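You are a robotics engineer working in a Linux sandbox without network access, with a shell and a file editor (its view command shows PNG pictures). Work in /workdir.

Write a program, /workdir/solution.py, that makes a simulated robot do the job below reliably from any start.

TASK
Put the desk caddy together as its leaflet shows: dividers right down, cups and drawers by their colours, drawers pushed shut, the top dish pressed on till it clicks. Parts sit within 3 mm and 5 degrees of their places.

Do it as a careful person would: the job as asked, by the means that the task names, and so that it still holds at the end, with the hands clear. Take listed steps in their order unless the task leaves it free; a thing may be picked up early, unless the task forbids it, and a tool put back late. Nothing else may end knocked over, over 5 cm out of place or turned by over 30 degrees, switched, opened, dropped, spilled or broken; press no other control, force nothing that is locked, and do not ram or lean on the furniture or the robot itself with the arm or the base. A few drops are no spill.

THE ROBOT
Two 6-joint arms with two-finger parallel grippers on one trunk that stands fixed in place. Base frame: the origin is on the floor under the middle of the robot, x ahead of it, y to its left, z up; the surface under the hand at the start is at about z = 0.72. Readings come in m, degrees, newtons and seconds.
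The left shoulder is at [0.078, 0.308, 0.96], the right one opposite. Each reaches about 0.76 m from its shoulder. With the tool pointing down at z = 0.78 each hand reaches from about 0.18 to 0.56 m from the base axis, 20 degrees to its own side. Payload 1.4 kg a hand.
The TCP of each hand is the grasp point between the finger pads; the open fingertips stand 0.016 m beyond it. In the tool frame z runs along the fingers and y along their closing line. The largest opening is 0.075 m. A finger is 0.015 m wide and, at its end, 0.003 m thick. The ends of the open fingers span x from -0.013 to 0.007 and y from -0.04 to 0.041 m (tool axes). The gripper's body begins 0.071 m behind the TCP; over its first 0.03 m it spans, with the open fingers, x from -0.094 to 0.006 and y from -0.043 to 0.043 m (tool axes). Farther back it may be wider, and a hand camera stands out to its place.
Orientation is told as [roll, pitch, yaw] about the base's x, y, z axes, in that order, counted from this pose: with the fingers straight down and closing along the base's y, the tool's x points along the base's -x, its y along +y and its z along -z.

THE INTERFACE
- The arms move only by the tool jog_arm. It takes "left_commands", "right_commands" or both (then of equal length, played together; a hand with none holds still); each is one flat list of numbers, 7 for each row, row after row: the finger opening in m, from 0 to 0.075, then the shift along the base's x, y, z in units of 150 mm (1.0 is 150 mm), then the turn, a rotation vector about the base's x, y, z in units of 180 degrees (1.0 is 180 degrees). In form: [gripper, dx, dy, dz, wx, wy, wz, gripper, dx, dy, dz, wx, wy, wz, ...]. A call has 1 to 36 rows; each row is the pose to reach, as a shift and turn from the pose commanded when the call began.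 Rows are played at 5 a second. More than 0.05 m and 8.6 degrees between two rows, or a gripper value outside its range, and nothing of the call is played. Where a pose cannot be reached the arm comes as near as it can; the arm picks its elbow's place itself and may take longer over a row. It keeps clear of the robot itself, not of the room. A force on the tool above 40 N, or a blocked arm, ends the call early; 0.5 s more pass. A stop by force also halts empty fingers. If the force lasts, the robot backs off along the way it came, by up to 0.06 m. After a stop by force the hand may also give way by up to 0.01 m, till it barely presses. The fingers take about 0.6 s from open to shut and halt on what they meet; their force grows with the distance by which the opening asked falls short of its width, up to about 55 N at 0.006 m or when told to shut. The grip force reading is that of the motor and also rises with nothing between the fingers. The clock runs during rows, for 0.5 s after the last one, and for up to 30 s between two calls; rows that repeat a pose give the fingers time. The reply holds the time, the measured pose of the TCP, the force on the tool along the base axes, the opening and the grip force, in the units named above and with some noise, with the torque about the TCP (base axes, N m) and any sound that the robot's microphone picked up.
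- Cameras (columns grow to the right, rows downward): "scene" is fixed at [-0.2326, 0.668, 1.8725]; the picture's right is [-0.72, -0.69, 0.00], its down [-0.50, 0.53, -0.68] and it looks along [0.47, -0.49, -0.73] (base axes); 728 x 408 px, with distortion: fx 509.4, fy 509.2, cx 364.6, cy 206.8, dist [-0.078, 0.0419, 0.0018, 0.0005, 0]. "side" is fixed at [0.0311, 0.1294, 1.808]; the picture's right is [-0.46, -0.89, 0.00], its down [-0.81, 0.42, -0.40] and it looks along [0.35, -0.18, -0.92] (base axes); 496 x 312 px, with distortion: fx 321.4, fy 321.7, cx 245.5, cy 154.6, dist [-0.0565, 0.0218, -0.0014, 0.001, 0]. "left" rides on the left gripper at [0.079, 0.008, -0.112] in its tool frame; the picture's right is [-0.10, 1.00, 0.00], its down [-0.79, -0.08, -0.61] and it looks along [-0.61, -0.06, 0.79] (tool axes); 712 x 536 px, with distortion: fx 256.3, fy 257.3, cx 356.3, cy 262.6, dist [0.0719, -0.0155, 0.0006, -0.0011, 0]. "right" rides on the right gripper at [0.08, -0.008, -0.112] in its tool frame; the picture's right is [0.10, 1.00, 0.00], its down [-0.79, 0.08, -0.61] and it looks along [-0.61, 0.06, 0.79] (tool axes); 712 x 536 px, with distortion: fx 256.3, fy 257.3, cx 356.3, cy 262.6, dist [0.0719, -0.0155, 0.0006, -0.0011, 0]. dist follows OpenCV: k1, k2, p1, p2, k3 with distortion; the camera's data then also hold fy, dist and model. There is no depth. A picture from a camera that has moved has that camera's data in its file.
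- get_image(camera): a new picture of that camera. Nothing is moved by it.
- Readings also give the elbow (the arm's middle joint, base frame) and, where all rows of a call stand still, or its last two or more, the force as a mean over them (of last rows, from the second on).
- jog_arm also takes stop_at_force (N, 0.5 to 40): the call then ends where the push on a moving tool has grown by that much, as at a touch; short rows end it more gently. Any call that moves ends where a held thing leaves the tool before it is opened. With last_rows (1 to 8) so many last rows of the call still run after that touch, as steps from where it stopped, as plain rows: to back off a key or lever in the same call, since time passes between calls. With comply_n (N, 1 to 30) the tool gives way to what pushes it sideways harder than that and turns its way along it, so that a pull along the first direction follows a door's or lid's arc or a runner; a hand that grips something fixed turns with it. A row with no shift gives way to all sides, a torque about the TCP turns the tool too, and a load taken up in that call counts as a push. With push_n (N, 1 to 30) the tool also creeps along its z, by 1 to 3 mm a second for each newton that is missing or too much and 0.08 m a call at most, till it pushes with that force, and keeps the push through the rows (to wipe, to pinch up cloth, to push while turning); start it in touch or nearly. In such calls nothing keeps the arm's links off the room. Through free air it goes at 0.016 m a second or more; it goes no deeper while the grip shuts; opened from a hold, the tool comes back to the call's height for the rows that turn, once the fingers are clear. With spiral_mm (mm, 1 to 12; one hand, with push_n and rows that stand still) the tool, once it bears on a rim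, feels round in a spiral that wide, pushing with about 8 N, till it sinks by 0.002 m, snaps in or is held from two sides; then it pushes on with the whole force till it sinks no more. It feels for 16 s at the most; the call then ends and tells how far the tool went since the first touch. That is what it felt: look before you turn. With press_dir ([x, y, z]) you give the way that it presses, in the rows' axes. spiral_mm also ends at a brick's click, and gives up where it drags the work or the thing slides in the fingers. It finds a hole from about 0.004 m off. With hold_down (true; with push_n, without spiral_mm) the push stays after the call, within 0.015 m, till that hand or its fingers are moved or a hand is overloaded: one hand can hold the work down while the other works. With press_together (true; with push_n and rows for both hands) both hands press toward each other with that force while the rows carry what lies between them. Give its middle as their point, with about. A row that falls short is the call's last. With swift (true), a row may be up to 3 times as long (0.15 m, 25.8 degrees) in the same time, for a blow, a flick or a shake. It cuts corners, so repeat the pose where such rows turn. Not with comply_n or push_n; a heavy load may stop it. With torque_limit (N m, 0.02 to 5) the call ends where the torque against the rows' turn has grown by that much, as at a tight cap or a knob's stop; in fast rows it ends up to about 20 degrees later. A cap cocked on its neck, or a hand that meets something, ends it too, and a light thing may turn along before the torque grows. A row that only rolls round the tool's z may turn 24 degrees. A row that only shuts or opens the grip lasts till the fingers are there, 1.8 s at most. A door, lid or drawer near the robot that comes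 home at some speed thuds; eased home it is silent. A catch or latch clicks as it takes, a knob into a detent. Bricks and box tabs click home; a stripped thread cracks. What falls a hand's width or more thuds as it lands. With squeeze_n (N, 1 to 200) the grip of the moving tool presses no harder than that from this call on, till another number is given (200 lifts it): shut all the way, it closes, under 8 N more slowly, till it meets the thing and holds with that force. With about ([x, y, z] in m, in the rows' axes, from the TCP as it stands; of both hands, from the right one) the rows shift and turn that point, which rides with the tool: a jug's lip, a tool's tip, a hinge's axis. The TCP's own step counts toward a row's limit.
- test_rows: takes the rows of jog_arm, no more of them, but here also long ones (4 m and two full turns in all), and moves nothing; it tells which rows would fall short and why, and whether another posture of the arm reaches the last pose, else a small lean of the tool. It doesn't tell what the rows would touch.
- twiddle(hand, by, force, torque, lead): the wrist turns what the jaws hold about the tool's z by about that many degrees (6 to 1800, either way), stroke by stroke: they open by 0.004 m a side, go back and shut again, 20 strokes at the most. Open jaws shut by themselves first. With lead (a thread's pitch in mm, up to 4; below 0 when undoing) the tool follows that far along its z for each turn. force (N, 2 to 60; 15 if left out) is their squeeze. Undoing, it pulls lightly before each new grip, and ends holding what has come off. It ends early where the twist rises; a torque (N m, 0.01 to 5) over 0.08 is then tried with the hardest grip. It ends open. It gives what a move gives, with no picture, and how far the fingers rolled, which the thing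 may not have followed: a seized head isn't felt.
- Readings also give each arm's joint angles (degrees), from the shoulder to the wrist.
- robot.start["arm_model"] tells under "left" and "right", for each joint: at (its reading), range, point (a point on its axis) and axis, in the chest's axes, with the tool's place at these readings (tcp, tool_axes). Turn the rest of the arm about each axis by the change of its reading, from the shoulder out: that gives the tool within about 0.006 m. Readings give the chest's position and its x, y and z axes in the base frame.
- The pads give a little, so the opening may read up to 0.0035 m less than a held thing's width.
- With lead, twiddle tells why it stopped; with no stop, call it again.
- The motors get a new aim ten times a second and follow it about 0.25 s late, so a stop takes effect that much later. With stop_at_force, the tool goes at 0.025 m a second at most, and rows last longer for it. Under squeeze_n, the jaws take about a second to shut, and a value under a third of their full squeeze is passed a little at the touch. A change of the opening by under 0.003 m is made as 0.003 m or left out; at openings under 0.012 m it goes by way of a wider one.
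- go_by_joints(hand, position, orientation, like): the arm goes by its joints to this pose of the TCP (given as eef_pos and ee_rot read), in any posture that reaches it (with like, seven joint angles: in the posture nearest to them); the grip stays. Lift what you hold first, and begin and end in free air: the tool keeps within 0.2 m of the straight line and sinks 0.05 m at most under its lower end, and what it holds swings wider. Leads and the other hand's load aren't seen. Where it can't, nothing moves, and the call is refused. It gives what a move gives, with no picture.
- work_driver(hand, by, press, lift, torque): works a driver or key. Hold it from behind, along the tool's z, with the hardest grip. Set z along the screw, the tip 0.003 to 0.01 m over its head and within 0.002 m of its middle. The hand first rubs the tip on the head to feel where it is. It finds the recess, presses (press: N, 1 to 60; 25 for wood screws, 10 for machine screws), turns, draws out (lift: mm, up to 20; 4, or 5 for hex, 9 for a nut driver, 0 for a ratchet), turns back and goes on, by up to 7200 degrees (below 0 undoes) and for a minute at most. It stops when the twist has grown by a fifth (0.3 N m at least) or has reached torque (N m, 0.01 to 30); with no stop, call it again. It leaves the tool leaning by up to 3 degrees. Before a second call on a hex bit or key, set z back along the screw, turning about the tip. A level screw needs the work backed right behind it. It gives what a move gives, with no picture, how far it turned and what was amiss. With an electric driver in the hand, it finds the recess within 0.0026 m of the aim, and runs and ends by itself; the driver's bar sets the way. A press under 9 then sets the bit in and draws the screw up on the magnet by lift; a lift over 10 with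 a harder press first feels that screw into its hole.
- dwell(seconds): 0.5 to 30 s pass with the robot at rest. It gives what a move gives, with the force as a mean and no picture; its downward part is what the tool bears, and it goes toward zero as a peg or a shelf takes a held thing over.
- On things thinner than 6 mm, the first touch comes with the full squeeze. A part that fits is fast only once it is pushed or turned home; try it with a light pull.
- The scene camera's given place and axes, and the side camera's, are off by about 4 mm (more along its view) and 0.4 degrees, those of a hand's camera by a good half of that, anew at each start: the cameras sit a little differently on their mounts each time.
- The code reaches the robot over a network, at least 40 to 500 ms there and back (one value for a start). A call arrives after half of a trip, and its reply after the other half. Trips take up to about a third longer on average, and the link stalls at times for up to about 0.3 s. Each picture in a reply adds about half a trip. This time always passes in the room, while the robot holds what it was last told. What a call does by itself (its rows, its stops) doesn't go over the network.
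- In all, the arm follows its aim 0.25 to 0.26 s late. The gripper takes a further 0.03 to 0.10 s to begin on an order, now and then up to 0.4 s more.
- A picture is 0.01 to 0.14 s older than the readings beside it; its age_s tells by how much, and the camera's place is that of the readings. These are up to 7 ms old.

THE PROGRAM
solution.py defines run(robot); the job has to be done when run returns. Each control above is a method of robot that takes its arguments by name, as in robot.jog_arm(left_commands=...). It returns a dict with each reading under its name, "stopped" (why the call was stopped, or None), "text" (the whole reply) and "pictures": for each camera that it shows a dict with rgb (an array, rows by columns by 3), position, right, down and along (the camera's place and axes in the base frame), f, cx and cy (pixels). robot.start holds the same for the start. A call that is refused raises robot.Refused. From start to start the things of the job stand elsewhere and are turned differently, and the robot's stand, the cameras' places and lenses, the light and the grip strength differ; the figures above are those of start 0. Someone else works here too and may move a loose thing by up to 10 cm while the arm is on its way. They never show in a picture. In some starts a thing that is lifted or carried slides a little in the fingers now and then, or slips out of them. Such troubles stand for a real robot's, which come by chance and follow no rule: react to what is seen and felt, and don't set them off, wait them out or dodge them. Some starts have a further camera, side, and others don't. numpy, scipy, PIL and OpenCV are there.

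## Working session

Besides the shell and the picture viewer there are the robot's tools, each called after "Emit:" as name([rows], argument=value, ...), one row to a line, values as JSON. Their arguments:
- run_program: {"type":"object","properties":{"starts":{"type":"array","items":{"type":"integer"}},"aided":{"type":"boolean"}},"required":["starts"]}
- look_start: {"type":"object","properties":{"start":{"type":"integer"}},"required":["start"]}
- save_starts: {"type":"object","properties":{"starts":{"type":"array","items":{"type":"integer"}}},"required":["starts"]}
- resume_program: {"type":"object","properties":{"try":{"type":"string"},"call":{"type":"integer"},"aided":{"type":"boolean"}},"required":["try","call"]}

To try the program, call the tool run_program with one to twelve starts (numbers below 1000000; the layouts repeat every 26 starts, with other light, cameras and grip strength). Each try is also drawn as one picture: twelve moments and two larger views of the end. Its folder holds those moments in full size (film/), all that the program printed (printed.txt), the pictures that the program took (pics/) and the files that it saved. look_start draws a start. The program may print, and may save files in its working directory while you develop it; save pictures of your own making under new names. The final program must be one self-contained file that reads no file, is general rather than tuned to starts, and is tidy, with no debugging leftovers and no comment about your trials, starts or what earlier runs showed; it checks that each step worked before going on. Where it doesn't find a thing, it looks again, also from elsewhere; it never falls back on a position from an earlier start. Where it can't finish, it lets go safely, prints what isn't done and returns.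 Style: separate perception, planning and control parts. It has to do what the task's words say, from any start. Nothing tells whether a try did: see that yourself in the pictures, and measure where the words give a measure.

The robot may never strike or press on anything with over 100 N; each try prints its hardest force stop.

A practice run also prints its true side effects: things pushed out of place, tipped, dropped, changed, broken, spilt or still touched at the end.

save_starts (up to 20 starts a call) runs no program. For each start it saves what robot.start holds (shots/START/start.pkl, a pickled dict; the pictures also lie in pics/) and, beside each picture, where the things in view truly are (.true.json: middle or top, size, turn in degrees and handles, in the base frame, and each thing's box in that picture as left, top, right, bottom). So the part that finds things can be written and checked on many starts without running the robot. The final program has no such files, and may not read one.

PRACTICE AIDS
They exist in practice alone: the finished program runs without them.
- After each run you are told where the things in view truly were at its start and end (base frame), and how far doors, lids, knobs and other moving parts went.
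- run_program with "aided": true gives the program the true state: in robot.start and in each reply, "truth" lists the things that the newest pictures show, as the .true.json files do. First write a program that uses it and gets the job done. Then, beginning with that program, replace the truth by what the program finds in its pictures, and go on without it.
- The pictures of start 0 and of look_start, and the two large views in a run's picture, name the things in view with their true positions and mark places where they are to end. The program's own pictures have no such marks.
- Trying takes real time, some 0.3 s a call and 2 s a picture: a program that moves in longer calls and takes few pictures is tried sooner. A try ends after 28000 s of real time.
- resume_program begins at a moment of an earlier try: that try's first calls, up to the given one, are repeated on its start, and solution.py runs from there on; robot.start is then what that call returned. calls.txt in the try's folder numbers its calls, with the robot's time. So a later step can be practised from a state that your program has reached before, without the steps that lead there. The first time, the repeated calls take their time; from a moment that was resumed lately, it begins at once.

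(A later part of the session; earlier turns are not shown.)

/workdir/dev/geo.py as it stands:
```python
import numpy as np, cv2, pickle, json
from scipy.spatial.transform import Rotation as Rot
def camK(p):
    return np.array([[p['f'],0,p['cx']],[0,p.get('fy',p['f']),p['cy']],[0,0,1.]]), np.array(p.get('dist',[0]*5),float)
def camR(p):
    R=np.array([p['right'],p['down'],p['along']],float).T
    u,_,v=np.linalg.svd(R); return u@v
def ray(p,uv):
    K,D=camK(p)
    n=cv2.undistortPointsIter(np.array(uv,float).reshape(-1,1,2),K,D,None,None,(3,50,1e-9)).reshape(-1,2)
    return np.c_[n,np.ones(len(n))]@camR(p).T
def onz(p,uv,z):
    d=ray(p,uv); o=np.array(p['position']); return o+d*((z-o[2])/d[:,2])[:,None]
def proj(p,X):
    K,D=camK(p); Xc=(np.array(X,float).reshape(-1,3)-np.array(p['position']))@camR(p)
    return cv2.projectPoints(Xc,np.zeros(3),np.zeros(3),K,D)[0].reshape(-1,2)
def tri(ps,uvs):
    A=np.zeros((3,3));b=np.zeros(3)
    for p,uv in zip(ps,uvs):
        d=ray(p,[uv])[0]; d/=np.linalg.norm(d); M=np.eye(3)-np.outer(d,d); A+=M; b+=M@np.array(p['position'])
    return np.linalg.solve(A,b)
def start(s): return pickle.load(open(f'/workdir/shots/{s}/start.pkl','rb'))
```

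Emit:
run_program(starts=[5], aided=true)

```text
start 5: the program ran to its end; ended at 42 s after 33 calls; force stops 0; side effects: none; picture: runs/004_start5/film.png
truly, at the start (base frame, m): caddy body middle [0.513, -0.043, 0.77], turned -96.0 degrees; low long divider middle [0.584, -0.296, 0.751], turned -87.0 degrees; tall long divider middle [0.634, -0.293, 0.759], turned -87.0 degrees; sloped cross divider middle [0.49, -0.267, 0.762], turned -87.0 degrees; sloped cross divider middle [0.494, -0.336, 0.762], turned -87.0 degrees; blue pen cup middle [0.38, -0.263, 0.773], turned -87.0 degrees; pink clip cup middle [0.385, -0.353, 0.761], turned -87.0 degrees; red caddy drawer middle [0.394, 0.261, 0.737], turned -92.0 degrees; yellow caddy drawer middle [0.392, 0.175, 0.737], turned -92.0 degrees; green caddy drawer middle [0.549, 0.256, 0.737], turned -92.0 degrees; caddy top dish middle [0.55, 0.17, 0.735], turned -92.0 degrees; caddy drawers tray middle [0.469, 0.215, 0.725], turned -92.0 degrees; caddy dividers tray middle [0.504, -0.301, 0.729], turned -87.0 degrees
truly, at the end (base frame, m): caddy body middle [0.513, -0.043, 0.77], turned -96.0 degrees; low long divider middle [0.584, -0.296, 0.751], turned -87.0 degrees; tall long divider middle [0.634, -0.293, 0.759], turned -87.0 degrees; sloped cross divider middle [0.49, -0.267, 0.762], turned -87.0 degrees; sloped cross divider middle [0.494, -0.336, 0.762], turned -87.0 degrees; blue pen cup middle [0.38, -0.263, 0.773], turned -87.0 degrees; pink clip cup middle [0.385, -0.353, 0.761], turned -87.0 degrees; red caddy drawer middle [0.394, 0.261, 0.737], turned -92.0 degrees; yellow caddy drawer middle [0.392, 0.175, 0.737], turned -92.0 degrees; green caddy drawer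 middle [0.549, 0.256, 0.737], turned -92.0 degrees; caddy top dish middle [0.55, 0.17, 0.735], turned -92.0 degrees; caddy drawers tray middle [0.469, 0.215, 0.725], turned -92.0 degrees; caddy dividers tray middle [0.504, -0.301, 0.729], turned -87.0 degrees; loose stack of plastic gloves middle [0.584, -0.548, 0.723], its own corners [[0.527, -0.481, 0.722], [0.524, -0.614, 0.723], [0.664, -0.604, 0.723], [0.644, -0.473, 0.722]], 100% lying open; packet of large gloves middle [0.611, 0.442, 0.723], its own corners [[0.498, 0.349, 0.721], [0.613, 0.355, 0.72], [0.613, 0.53, 0.72], [0.499, 0.534, 0.726]], 75% lying open
truly, parts that move: upper organiser drawer slides from 0 (shut) to 145 (open) mm: 0 at the start, 0 to 0 on the way, 0 at the end; lower organiser drawer slides from 0 (shut) to 145 (open) mm: 0 at the start, 0 to 0 on the way, 0 at the end
90.7, -42.5]
right_elbow: [0.087, -0.3251, 1.2232]
left joints allow a turn about the tool's z of: [110.0, -130.0]
chest position: [-0.0001, 0.0002, 0.9597]
chest axes: [[1.0, 0.0, 0.0], [0.0, 1.0, 0.0], [0.0, 0.0, 1.0]]
dict_keys(['stopped', 'text', 't', 'left_eef_pos', 'left_ee_rot', 'left_ft_force', 'left_mean force', 'left_torque', 'left_opening', 'left_grip_force', 'left_joint angles', 'left_elbow', 'right_eef_pos', 'right_ee_rot', 'right_ft_force', 'right_mean force', 'right_torque', 'right_opening', 'right_grip_force', 'right_joint angles', 'right_elbow', "left joints allow a turn about the tool's z of", 'chest position', 'chest axes', 'truth', 'pictures'])
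goto right [ 0.45 -0.25  1.05] -> [0.4475, -0.2521, 1.0485] [0.1, -39.6, -0.1] [-1.3, -0.9, -0.8] None t 6.2 []
taken
dict_keys(['stopped', 'text', 'taken', 'truth', 'pictures'])
goto right [ 0.62 -0.15  1.05] -> [0.6186, -0.1521, 1.0536] [0.3, -60.0, 0.0] [-2.1, -1.1, 0.0] None t 8.8 []
goto right [ 0.64 -0.15  0.98] -> [0.6362, -0.1494, 0.9818] [-0.8, -54.9, 1.1] [-2.4, -0.2, -0.4] None t 10.6 []
goto right [ 0.62 -0.33  1.05] -> [0.621, -0.3296, 1.039] [0.2, -58.7, -0.6] [-0.1, 0.8, -0.8] None t 13.1 []
goto right [ 0.64 -0.33  0.98] -> [0.6367, -0.3292, 0.9796] [0.4, -54.6, -0.4] [-1.3, 0.5, -0.5] None t 14.9 []
goto right [ 0.45 -0.25  1.05] -> [0.452, -0.25, 1.0441] [0.1, -19.6, 0.3] [0.3, 0.3, -0.9] None t 17.7 []
goto right [ 0.55 -0.06  0.95] -> [0.5429, -0.0743, 0.9525] [-0.3, -23.9, 0.1] [0.2, -0.2, 0.0] None t 20.0 []
goto right [ 0.55 -0.06  0.88] -> [0.5419, -0.0731, 0.8807] [-0.2, -24.0, 0.1] [2.7, 0.6, -0.2] None t 21.8 []
goto right [ 0.6  -0.06  0.88] -> [0.5535, -0.0683, 0.893] [0.5, -21.2, -0.1] [-4.4, -2.3, -1.8] None t 22.8 []
goto right [ 0.56 -0.3   0.9 ] -> [0.5124, -0.312, 0.9015] [-0.4, -39.4, -0.1] [1.3, 0.8, -0.9] None t 25.7 []
goto right [ 0.56 -0.3   0.9 ] -> [0.5113, -0.3119, 0.9079] [-0.5, -39.7, 70.2] [-1.7, 0.4, -0.1] None t 28.9 []
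goto right [ 0.45 -0.3   1.  ] -> [0.4027, -0.3124, 1.0006] [0.3, -19.4, 0.1] [-0.5, -0.1, -1.7] None t 32.3 []
goto left [0.45 0.23 0.88] -> [0.4461, 0.2313, 0.8812] [-0.5, -19.4, -0.2] [-2.1, 0.8, 0.4] None t 35.0 []
goto left [0.55 0.23 0.83] -> [0.5498, 0.2288, 0.8346] [-0.2, -20.6, 0.1] [-2.5, 0.0, -0.6] None t 37.0 []
goto left [0.45 0.05 0.9 ] -> [0.4496, 0.05, 0.8938] [0.4, -39.3, -0.4] [1.2, -1.5, -0.3] None t 39.8 []
goto left [0.42 0.05 0.86] -> [0.4197, 0.0508, 0.8565] [0.3, -39.2, -0.6] [1.2, -1.1, -0.2] None t 41.3 []
```

```bash
cd /workdir/runs/004_start5; ls . pics film; head -60 printed.txt; cat calls.txt | cut -c1-200 | head -40; python3 - <<'E'
import pickle
L=pickle.load(open('log.pkl','rb'))
for e in L:
    if e['kind']=='move':
        t=e['rep']['text'].split('\n')
        print([l for l in t if not l.startswith(('left_','right_','chest','t:'))], e['rep'][e['h']+'_joint angles'])
E
```

```text
.:
calls.txt
film
film.png
log.pkl
pics
printed.txt
solution.py

film:
00_0s.png
01_6s.png
02_6s.png
03_13s.png
04_20s.png
05_20s.png
06_26s.png
07_26s.png
08_32s.png
09_40s.png
10_40s.png
11_42s.png

pics:
000_left.json
000_left.png
000_right.json
000_right.png
000_scene.json
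000_scene.png
000_side.json
000_side.png
004_right.json
004_right.png
006_right.json
006_right.png
008_right.json
008_right.png
011_right.json
011_right.png
013_right.json
013_right.png
015_right.json
015_right.png
018_right.json
018_right.png
020_right.json
020_right.png
022_right.json
022_right.png
025_right.json
025_right.png
027_right.json
027_right.png
030_right.json
030_right.png
032_left.json
032_left.png
034_left.json
034_left.png
037_left.json
037_left.png
039_left.json
039_left.png
['Refused', '__class__', '__copy__', '__deepcopy__', '__delattr__', '__dict__', '__dir__', '__doc__', '__eq__', '__firstlineno__', '__format__', '__ge__', '__getattr__', '__getattribute__', '__getstate__', '__gt__', '__hash__', '__init__', '__init_subclass__', '__le__', '__lt__', '__module__', '__ne__', '__new__', '__reduce__', '__reduce_ex__', '__repr__', '__setattr__', '__sizeof__', '__static_attributes__', '__str__', '__subclasshook__', '__weakref__', '_answer', '_n', 'start']
goto left [0.3  0.35 1.  ] -> [0.3002, 0.3508, 0.9984] [0.6, 0.4, 0.2] [-0.2, 0.1, -0.3] None t 2.8 []
t: 2.8
left_eef_pos: [0.3002, 0.3508, 0.9984]
left_ee_rot: [0.6, 0.4, 0.2]
left_ft_force: [-0.2, 0.1, -0.3]
left_mean force: [-0.94, -0.16, -1.24]
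left_torque: [0.05, -0.05, 0.02]
left_opening: 0.0751
left_grip_force: 0.0
left_joint angles: [-9.7, 4.0, 0.0, 96.4, 79.9, 90.7, -9.5]
left_elbow: [0.0979, 0.3058, 1.2229]
right_eef_pos: [0.2278, -0.4973, 0.9983]
right_ee_rot: [-0.8, 0.2, 0.0]
right_ft_force: [0.1, -0.6, 0.7]
right_mean force: [-0.15, 0.14, 0.13]
right_torque: [-0.01, -0.03, -0.05]
right_opening: 0.0751
right_grip_force: 0.1
right_joint angles: [-42.6, 3.6, 0.0, 96.8, 79.2, 90.7, -42.5]
right_elbow: [0.087, -0.3251, 1.2232]
left joints allow a turn about the tool's z of: [110.0, -130.0]
chest position: [-0.0001, 0.0002, 0.9597]
chest axes: [[1.0, 0.0, 0.0], [0.0, 1.0, 0.0], [0.0, 0.0, 1.0]]
dict_keys(['stopped', 'text', 't', 'left_eef_pos', 'left_ee_rot', 'left_ft_force', 'left_mean force', 'left_torque', 'left_opening', 'left_grip_force', 'left_joint angles', 'left_elbow', 'right_eef_pos', 'right_ee_rot', 'right_ft_force', 'right_mean force', 'right_torque', 'right_opening', 'right_grip_force', 'right_joint angles', 'right_elbow', "left joints allow a turn about the tool's z of", 'chest position', 'chest axes', 'truth', 'pictures'])
goto right [ 0.45 -0.25  1.05] -> [0.4475, -0.2521, 1.0485] [0.1, -39.6, -0.1] [-1.3, -0.9, -0.8] None t 6.2 []
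taken
dict_keys(['stopped', 'text', 'taken', 'truth', 'pictures'])
goto right [ 0.62 -0.15  1.05] -> [0.6186, -0.1521, 1.0536] [0.3, -60.0, 0.0] [-2.1, -1.1, 0.0] None t 8.8 []
goto right [ 0.64 -0.15  0.98] -> [0.6362, -0.1494, 0.9818] [-0.8, -54.9, 1.1] [-2.4, -0.2, -0.4] None t 10.6 []
goto right [ 0.62 -0.33  1.05] -> [0.621, -0.3296, 1.039] [0.2, -58.7, -0.6] [-0.1, 0.8, -0.8] None t 13.1 []
goto right [ 0.64 -0.33  0.98] -> [0.6367, -0.3292, 0.9796] [0.4, -54.6, -0.4] [-1.3, 0.5, -0.5] None t 14.9 []
goto right [ 0.45 -0.25  1.05] -> [0.452, -0.25, 1.0441] [0.1, -19.6, 0.3] [0.3, 0.3, -0.9] None t 17.7 []
goto right [ 0.55 -0.06  0.95] -> [0.5429, -0.0743, 0.9525] [-0.3, -23.9, 0.1] [0.2, -0.2, 0.0] None t 20.0 []
goto right [ 0.55 -0.06  0.88] -> [0.5419, -0.0731, 0.8807] [-0.2, -24.0, 0.1] [2.7, 0.6, -0.2] None t 21.8 []
goto right [ 0.6  -0.06  0.88] -> [0.5535, -0.0683, 0.893] [0.5, -21.2, -0.1] [-4.4, -2.3, -1.8] None t 22.8 []
goto right [ 0.56 -0.3   0.9 ] -> [0.5124, -0.312, 0.9015] [-0.4, -39.4, -0.1] [1.3, 0.8, -0.9] None t 25.7 []
goto right [ 0.56 -0.3   0.9 ] -> [0.5113, -0.3119, 0.9079] [-0.5, -39.7, 70.2] [-1.7, 0.4, -0.1] None t 28.9 []
goto right [ 0.45 -0.3   1.  ] -> [0.4027, -0.3124, 1.0006] [0.3, -19.4, 0.1] [-0.5, -0.1, -1.7] None t 32.3 []
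goto left [0.45 0.23 0.88] -> [0.4461, 0.2313, 0.8812] [-0.5, -19.4, -0.2] [-2.1, 0.8, 0.4] None t 35.0 []
goto left [0.55 0.23 0.83] -> [0.5498, 0.2288, 0.8346] [-0.2, -20.6, 0.1] [-2.5, 0.0, -0.6] None t 37.0 []
goto left [0.45 0.05 0.9 ] -> [0.4496, 0.05, 0.8938] [0.4, -39.3, -0.4] [1.2, -1.5, -0.3] None t 39.8 []
goto left [0.42 0.05 0.86] -> [0.4197, 0.0508, 0.8565] [0.3, -39.2, -0.6] [1.2, -1.1, -0.2] None t 41.3 []
1 2.8 s jog_arm
2 6.2 s jog_arm
3 6.3 s get_image
4 8.8 s jog_arm
5 8.9 s get_image
6 10.6 s jog_arm
7 10.7 s get_image
8 13.1 s jog_arm
9 13.2 s get_image
10 14.9 s jog_arm
11 15.0 s get_image
12 17.7 s jog_arm
13 17.8 s get_image
14 20.0 s jog_arm
15 20.1 s get_image
16 21.8 s jog_arm
17 21.9 s get_image
18 22.8 s jog_arm
19 22.9 s get_image
20 25.7 s jog_arm
21 25.8 s get_image
22 28.9 s jog_arm
23 29.0 s get_image
24 32.3 s jog_arm
25 32.4 s get_image
26 35.0 s jog_arm
27 35.1 s get_image
28 37.0 s jog_arm
29 37.1 s get_image
30 39.8 s jog_arm
31 39.9 s get_image
32 41.3 s jog_arm
33 41.4 s get_image
["left joints allow a turn about the tool's z of: [110.0, -130.0]"] [-9.7, 4.0, 0.0, 96.4, 79.9, 90.7, -9.5]
["right joints allow a turn about the tool's z of: [110.0, -130.0]"] [8.6, 0.6, 0.0, 94.4, 45.7, 95.5, 6.7]
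["right joints allow a turn about the tool's z of: [110.0, -130.0]"] [18.6, 28.5, 0.0, 70.3, 22.5, 105.8, 9.6]
["right joints allow a turn about the tool's z of: [110.0, -130.0]"] [18.0, 36.8, 0.0, 70.2, 19.5, 104.6, 10.0]
["right joints allow a turn about the tool's z of: [120.0, -110.0]"] [-3.8, 24.0, 0.0, 79.7, 17.7, 87.1, -1.6]
["right joints allow a turn about the tool's z of: [120.0, -110.0]"] [-3.6, 31.3, 0.0, 79.6, 14.6, 87.0, -1.8]
["right joints allow a turn about the tool's z of: [110.0, -130.0]"] [7.4, 21.6, 0.0, 63.8, 75.2, 92.2, 6.7]
["right hand out of reach, approached as far as the arm can: row 8 (row 8: the arm can't take that pose from this posture; short by 0.015 m and 0.0 degrees)", "right joints allow a turn about the tool's z of: [0.0, 0.0]"] [26.5, 62.9, 0.0, 14.7, 80.8, 100.7, 24.4]
["right joints allow a turn about the tool's z of: [90.0, -140.0]"] [26.6, 52.2, 0.0, 52.2, 54.0, 100.7, 24.5]
["right hand out of reach, approached as far as the arm can: row 1 (row 1: the arm can't take that pose from this posture; short by 0.003 m and 2.0 degrees)", "right joints allow a turn about the tool's z of: [90.0, -20.0]"] [25.9, 63.8, 0.0, 26.9, 69.8, 98.6, 24.4]
["right joints allow a turn about the tool's z of: [120.0, -120.0]"] [-1.6, 17.8, 0.0, 108.4, 14.4, 89.4, -1.2]
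["right joints allow a turn about the tool's z of: [200.0, -40.0]"] [-10.6, 35.3, 0.0, 77.2, 59.2, 51.0, -77.6]
["right joints allow a turn about the tool's z of: [120.0, -120.0]"] [-2.3, 7.2, 0.0, 92.0, 61.4, 88.9, -2.3]
["left joints allow a turn about the tool's z of: [130.0, -110.0]"] [10.2, 21.3, 0.0, 101.8, 37.7, 92.8, 9.5]
["left joints allow a turn about the tool's z of: [130.0, -110.0]"] [8.5, 45.8, 0.0, 73.9, 39.9, 92.8, 8.1]
["left joints allow a turn about the tool's z of: [150.0, -80.0]"] [38.2, 24.3, 0.0, 99.9, 23.2, 113.1, 31.1]
["left joints allow a turn about the tool's z of: [160.0, -80.0]"] [40.8, 23.3, 0.0, 110.6, 14.4, 114.4, 33.3]
```

View /workdir/runs/004_start5/film.png

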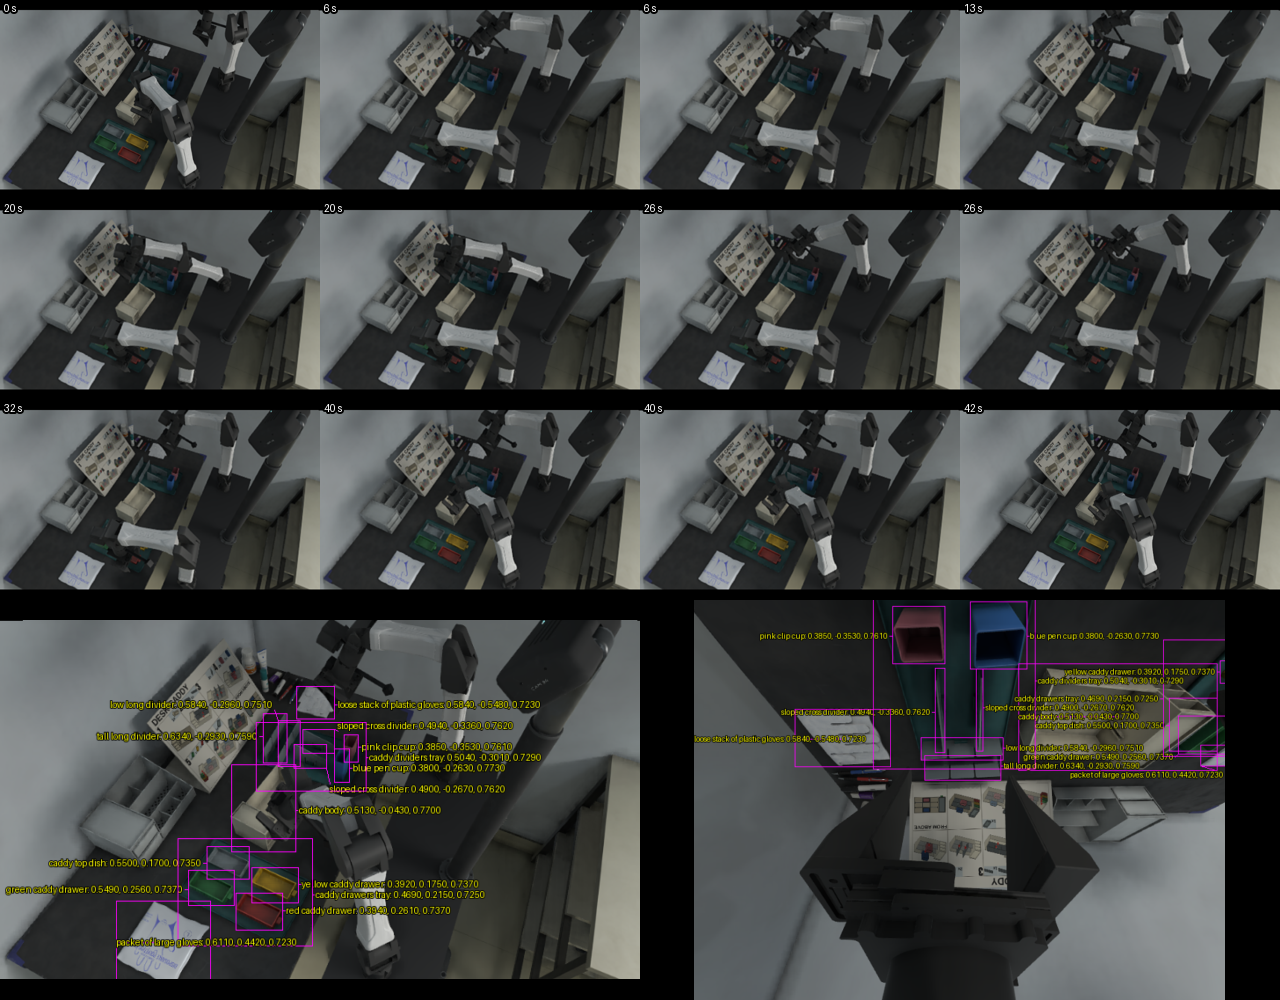

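```bash
cd /workdir; cat > dev/mont.py <<'E'
import sys,cv2,numpy as np
# usage: mont.py out cols scale rot files...
out,cols,scale,rot=sys.argv[1],int(sys.argv[2]),float(sys.argv[3]),int(sys.argv[4])
ims=[]
for f in sys.argv[5:]:
    im=cv2.imread(f)
    if rot: im=np.ascontiguousarray(im[::-1,::-1])
    g=np.percentile(im,99.5); im=(255*np.clip(im/g,0,1)**0.75).astype(np.uint8)
    im=cv2.resize(im,None,fx=scale,fy=scale,interpolation=cv2.INTER_CUBIC if scale>1 else cv2.INTER_AREA)
    cv2.putText(im,f.split('/')[-1],(3,14),0,.45,(0,255,255),1); ims.append(im)
H=max(i.shape[0] for i in ims);W=max(i.shape[1] for i in ims)
ims=[np.pad(i,((0,H-i.shape[0]),(0,W-i.shape[1]),(0,0))) for i in ims]
while len(ims)%cols: ims.append(np.zeros_like(ims[0]))
cv2.imwrite(out,np.vstack([np.hstack(ims[i:i+cols]) for i in range(0,len(ims),cols)]))
E
P=runs/004_start5/pics; python3 dev/mont.py view/a.png 2 1 1 $P/006_right.png $P/008_right.png $P/011_right.png $P/013_right.png
```

```text
(no output)
```

View /workdir/view/a.png

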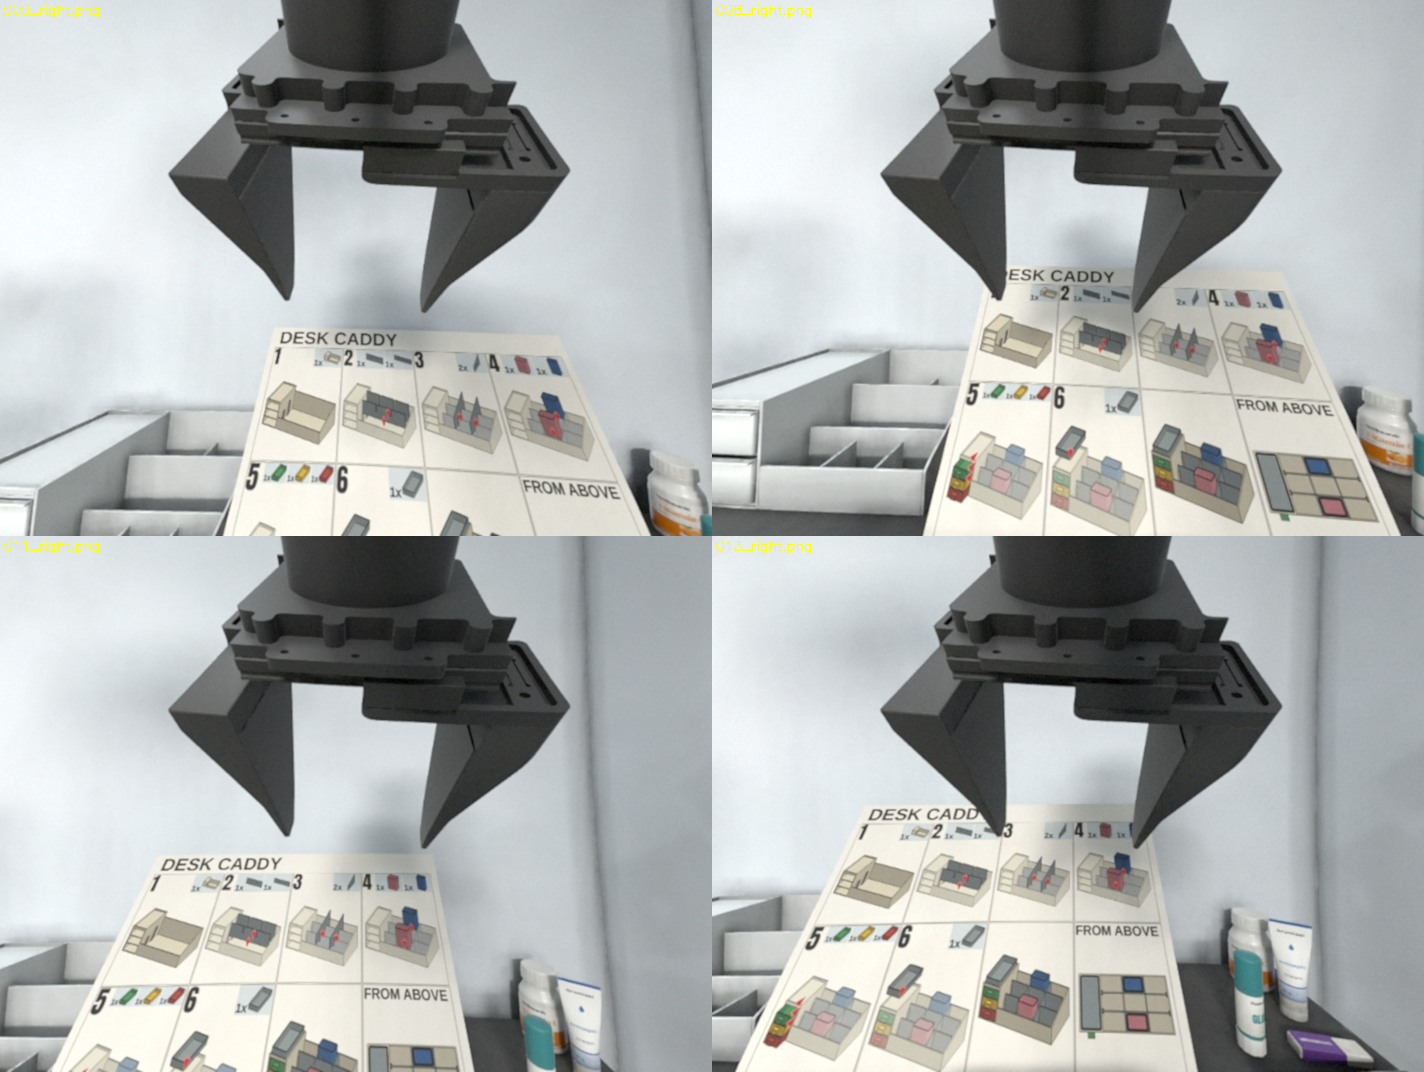

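```bash
cd /workdir; P=runs/004_start5/pics; python3 - <<'E'
import cv2,numpy as np
im=cv2.imread('/workdir/runs/004_start5/pics/013_right.png')[::-1,::-1]
cv2.imwrite('/workdir/view/b.png',cv2.resize(im[255:536,20:490],None,fx=3,fy=3,interpolation=cv2.INTER_CUBIC))
E
python3 dev/mont.py view/a.png 2 1 1 $P/018_right.png $P/020_right.png $P/025_right.png $P/027_right.png $P/034_left.png $P/039_left.png
```

```text
(no output)
```

View /workdir/view/b.png

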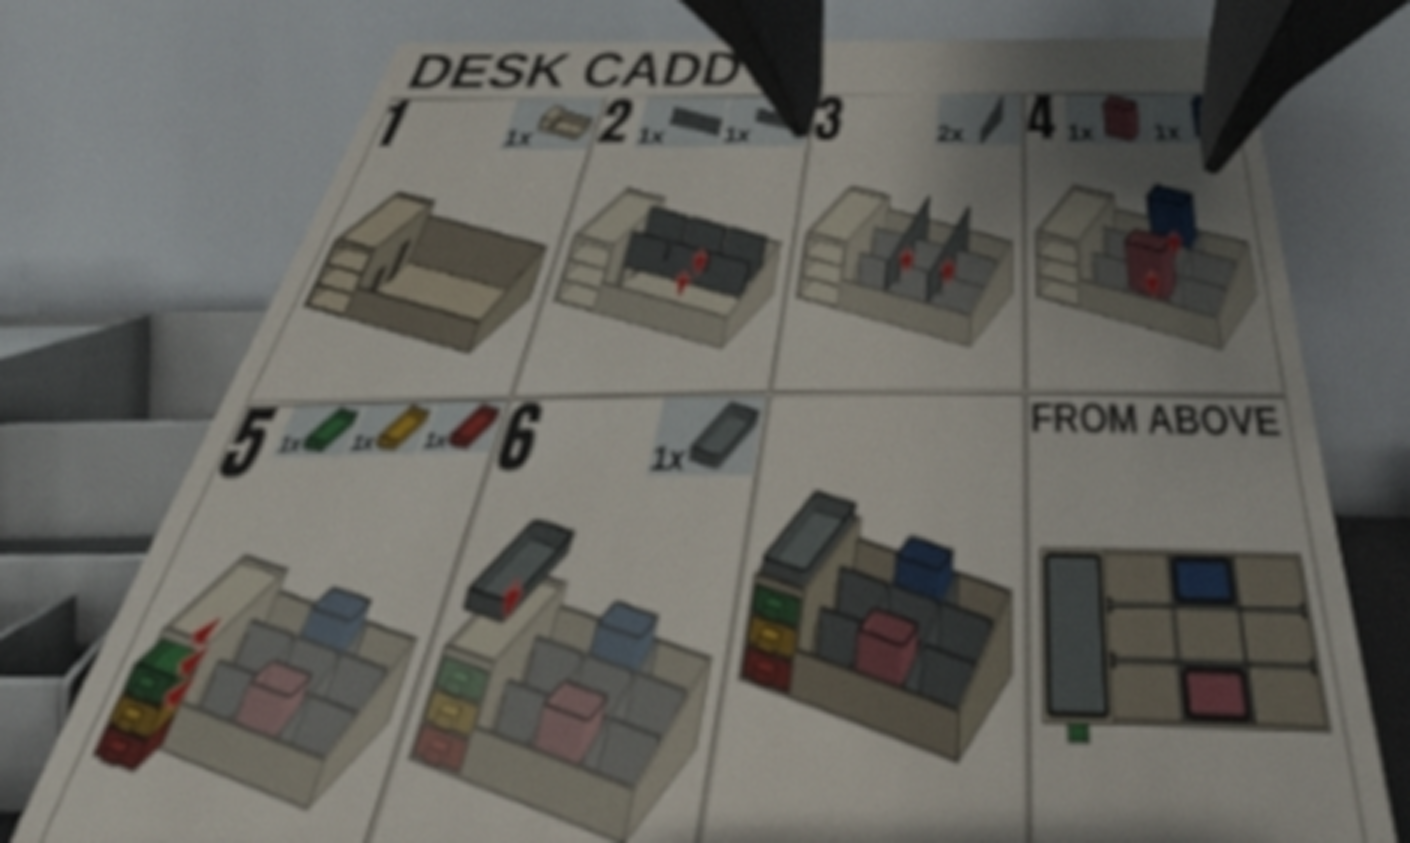

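View /workdir/view/a.png

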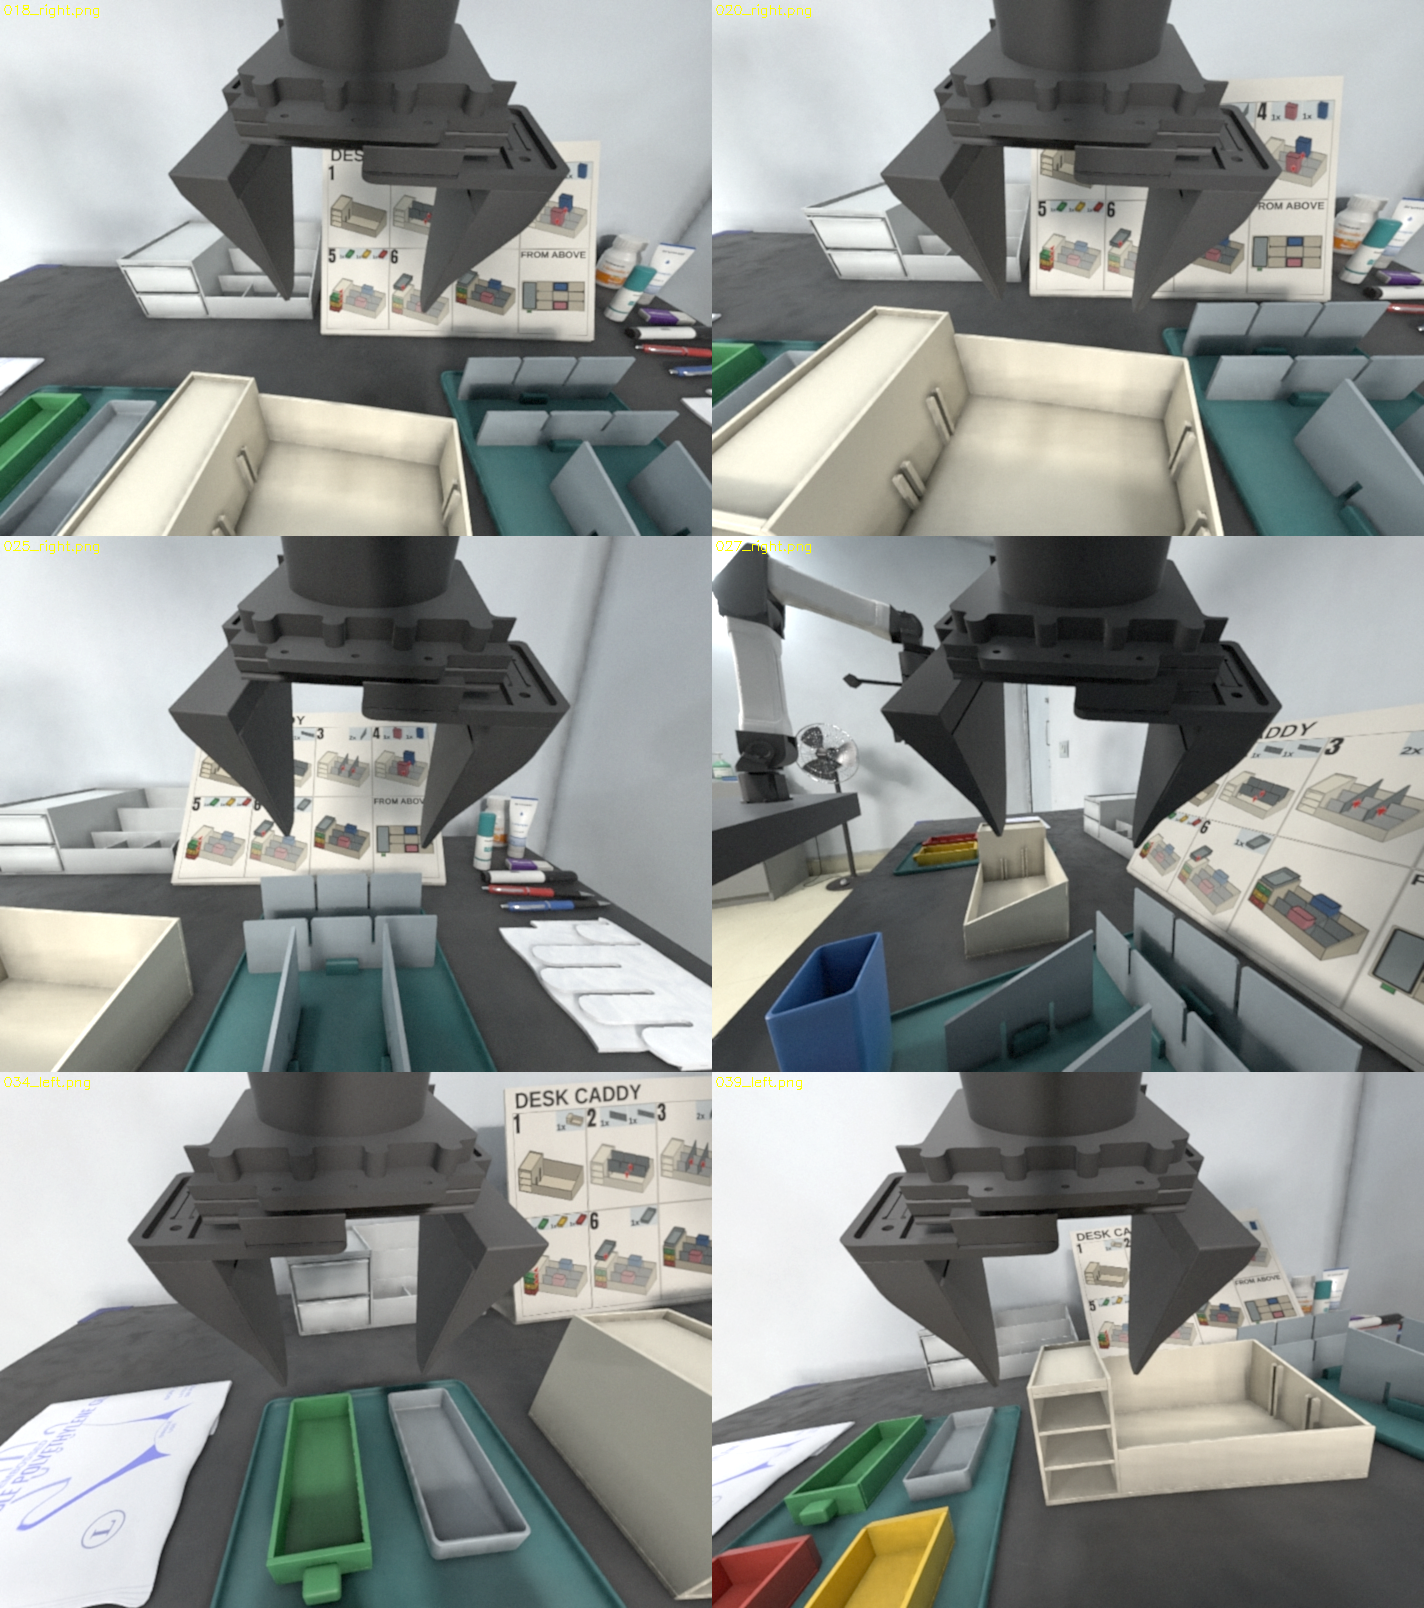

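```bash
cd /workdir; python3 - <<'E'
import sys; sys.path.insert(0,'/workdir/dev')
from geo import *
tiles=[]
for s in range(26):
    d=start(s); best=None
    for c in('side','scene'):
        p=d['pictures'][c]
        u,v=np.meshgrid(np.linspace(0.08,-0.56,230),np.linspace(1.15,-0.1,150))
        X=np.stack([0.745+v*0.13,u,0.72+v*0.26],-1).reshape(-1,3)
        uv=proj(p,X).reshape(150,230,2).astype(np.float32)
        im=cv2.remap(p['rgb'][...,::-1].copy(),uv[...,0],uv[...,1],cv2.INTER_CUBIC)
        a=cv2.contourArea(np.array([uv[0,0],uv[0,-1],uv[-1,-1],uv[-1,0]]))
        if best is None or a>best[0]: best=(a,im)
    im=best[1].astype(float); im=im/np.percentile(im.reshape(-1,3),95,axis=0)*220
    g=im.mean(-1,keepdims=True); im=np.clip(g+(im-g)*2,0,255).astype(np.uint8)
    im=cv2.resize(im,None,fx=1.3,fy=1.3); cv2.putText(im,str(s),(3,14),0,.5,(0,255,255),1); tiles.append(im)
while len(tiles)%5: tiles.append(tiles[0]*0)
cv2.imwrite('view/a.png',np.vstack([np.hstack(tiles[i:i+5]) for i in range(0,len(tiles),5)]))
E
```

```text
(no output)
```

View /workdir/view/a.png

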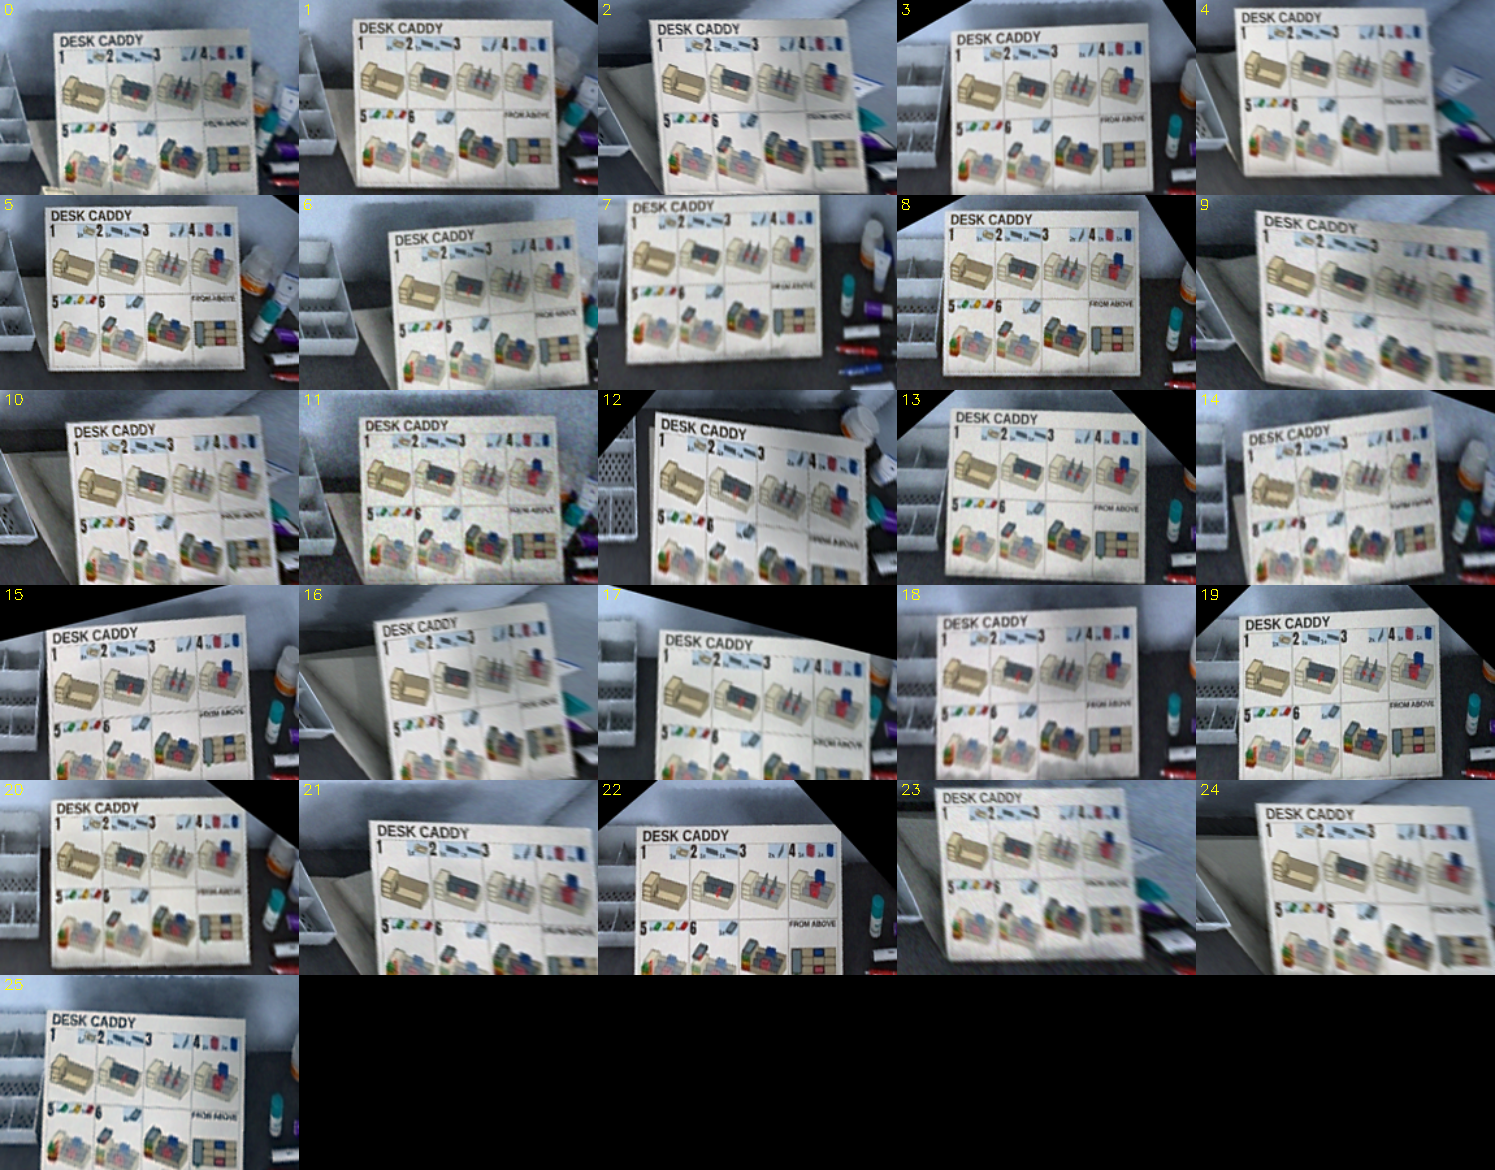

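```bash
cd /workdir; cat > dev/kin.py <<'E'
import numpy as np
from scipy.spatial.transform import Rotation as Rot
R0=np.diag([-1.,1,-1])
def rpy(r): return Rot.from_euler('xyz',r,degrees=True).as_matrix()@R0
def T(R,p):
    M=np.eye(4); M[:3,:3]=R; M[:3,3]=p; return M
def expm(w):
    t=np.linalg.norm(w)
    if t<1e-12: return np.eye(3)
    k=w/t; K=np.array([[0,-k[2],k[1]],[k[2],0,-k[0]],[-k[1],k[0],0]]); return np.eye(3)+np.sin(t)*K+(1-np.cos(t))*K@K
IDX=[0,1,3,4,5,6]
class Kin:
    def __init__(s,start,h):
        m=start['arm_model'][h]; C=np.array(start['chest axes']).T; c=np.array(start['chest position'])
        s.q0=np.radians(np.array(m['at'])[IDX]); s.lim=np.radians(np.array(m['range'])[IDX])
        s.pt=np.array(m['point'])[IDX]@C.T+c; ax=np.array(m['axis'])[IDX]@C.T; s.ax=ax/np.linalg.norm(ax,axis=1)[:,None]
        u,_,v=np.linalg.svd(C@np.array(m['tool_axes']).T)
        s.M=T(u@v,C@np.array(m['tcp'])+c)
    def fk(s,q,jac=False):
        R=np.eye(3);p=np.zeros(3);A=[];P=[]
        for i in range(6):
            A.append(R@s.ax[i]);P.append(R@s.pt[i]+p)
            E=expm(s.ax[i]*(q[i]-s.q0[i])); p=p+R@(s.pt[i]-E@s.pt[i]); R=R@E
        M=T(R,p)@s.M
        if not jac: return M
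        A=np.array(A);P=np.array(P)
        return M,np.vstack([np.cross(A,M[:3,3]-P).T,A.T]),P
    def ik(s,M,q=None,it=60):
        q=np.array(s.q0 if q is None else q)
        for _ in range(it):
            F,J,_=s.fk(q,True)
            e=np.r_[M[:3,3]-F[:3,3],Rot.from_matrix(M[:3,:3]@F[:3,:3].T).as_rotvec()]
            if np.abs(e).max()<1e-5: break
            W=np.array([1,1,1,.2,.2,.2]); Jw=J*W[:,None]
            d=np.linalg.solve(Jw.T@Jw+1e-5*np.eye(6),Jw.T@(e*W)); d*=min(1,.3/np.abs(d).max())
            q=np.clip(q+d,s.lim[:,0],s.lim[:,1])
        return q,np.linalg.norm(e[:3])+.2*np.linalg.norm(e[3:])
E
python3 - <<'E'
import sys; sys.path.insert(0,'/workdir/dev')
from geo import *; from kin import *
np.set_printoptions(precision=4,suppress=True,linewidth=200)
st=start(5); K={h:Kin(st,h) for h in('left','right')}
for e in pickle.load(open('runs/004_start5/log.pkl','rb')):
    if e['kind']=='move':
        h=e['h'];r=e['rep'];q=np.radians(np.array(r[h+'_joint angles'])[IDX]);F=K[h].fk(q)
        qc,err=K[h].ik(T(e['cmd'][1],e['cmd'][0]),q)
        print(h,(F[:3,3]-r[h+'_eef_pos'])*1e3,Rot.from_matrix(F[:3,:3]@rpy(r[h+'_ee_rot']).T).as_rotvec(degrees=True),'q-qc',np.degrees(q-qc).round(2))
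for h in K:
    k=K[h]; M,J,P=k.fk(np.radians([0,0,90,90,90,0]),True); print(h);print(P);print(J[3:].T);print(M)
E
```

```text
left [ 0.228  -0.0918 -0.4223] [ 0.0462  0.0119 -0.0109] q-qc [ 0.25  0.36  0.15 -0.21  0.71  0.44]
right [-0.2098 -0.168   0.193 ] [-0.0635 -0.0278 -0.0308] q-qc [-0.35 -0.38  0.51  0.22 -0.23 -0.17]
right [-0.313  -0.2166  0.2117] [ 0.0236 -0.0132 -0.0901] q-qc [-0.29 -0.62  0.1   0.43 -0.47 -0.11]
right [-0.2203  0.3646 -0.7042] [-0.0023  0.0401 -0.0815] q-qc [ 0.28 -0.8   0.96  0.02  0.17 -0.38]
right [-0.2907 -0.3997 -0.5337] [ 0.0396  0.0483 -0.0691] q-qc [0.13 1.03 0.18 0.13 0.51 0.37]
right [-0.1897  0.3051 -0.9446] [ 0.0426  0.0382 -0.0455] q-qc [ 0.07 -0.52  0.81  0.14  0.01  0.31]
right [-0.1375 -0.266  -0.7067] [0.0659 0.0747 0.0114] q-qc [-0.19  0.4   0.95 -0.92 -0.39 -0.43]
right [-0.4761  0.4414  0.0415] [-0.0183 -0.0951  0.006 ] q-qc [-1.06  1.42 -4.49  4.   -0.57 -0.9 ]
right [-0.3919 -0.1005 -0.6371] [-0.0691  0.0043 -0.026 ] q-qc [-0.96 -3.59  6.41 -1.96 -0.57 -0.81]
right [-0.1443  0.3465 -0.4379] [ 0.0817 -0.0432  0.0341] q-qc [ 3.53 -4.61 -0.   -9.44  8.39  1.91]
right [-0.3888  0.2592 -0.3291] [ 0.0104 -0.0091  0.0553] q-qc [ -1.59 -27.37  48.67 -40.71  -0.6   -1.19]
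right [-0.1756 -0.0006 -0.2861] [ 0.0212 -0.0467 -0.0944] q-qc [ -8.9  -19.9   36.49 -18.38 -20.05  -6.99]
right [-0.2591  0.1514 -0.1607] [-0.0101 -0.0348  0.0283] q-qc [ -2.29 -35.3   51.37 -26.6   -1.1   -2.28]
left [-0.2226  0.2878 -0.3181] [-0.0269  0.0103  0.0445] q-qc [-0.41 -0.55  0.47  0.56 -0.81 -0.49]
left [-0.2675  0.1045 -0.5548] [-0.0253  0.0168  0.0256] q-qc [ 0.1  -0.94  0.82 -0.48 -0.06  0.19]
left [-0.547   0.3112 -0.4878] [-0.0366  0.0951 -0.0246] q-qc [-0.08  0.78  0.12 -0.13 -0.37 -0.07]
left [-0.0311  0.4731 -0.4936] [ 0.0712 -0.0136  0.0353] q-qc [-0.28  0.55 -0.14  0.19 -0.59 -0.45]
left
[[0.06   0.3002 0.9188]
 [0.0799 0.3002 0.9597]
 [0.08   0.3002 1.2237]
 [0.3249 0.3002 1.2837]
 [0.3644 0.3001 1.2097]
 [0.3249 0.3002 1.1744]]
[[ 0.      0.     -1.    ]
 [ 0.0002  1.      0.    ]
 [ 0.0002  1.     -0.    ]
 [ 0.0002  1.     -0.    ]
 [ 1.     -0.0002  0.    ]
 [-0.     -0.0001  1.    ]]
[[-1.      0.0002  0.      0.2809]
 [ 0.0002  1.      0.0001  0.3002]
 [-0.      0.0001 -1.      1.0435]
 [ 0.      0.      0.      1.    ]]
right
[[ 0.0598 -0.2998  0.9188]
 [ 0.0798 -0.2998  0.9597]
 [ 0.0798 -0.2998  1.2237]
 [ 0.3248 -0.2999  1.2837]
 [ 0.3643 -0.2999  1.2097]
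 [ 0.3248 -0.2998  1.1744]]
[[ 0.      0.      1.    ]
 [ 0.0001  1.      0.    ]
 [ 0.0001  1.     -0.    ]
 [ 0.0001  1.      0.    ]
 [-1.      0.0001 -0.0001]
 [ 0.0001  0.     -1.    ]]
[[-1.      0.0001  0.0001  0.2808]
 [ 0.0001  1.      0.     -0.2999]
 [-0.0001  0.     -1.      1.0434]
 [ 0.      0.      0.      1.    ]]
```

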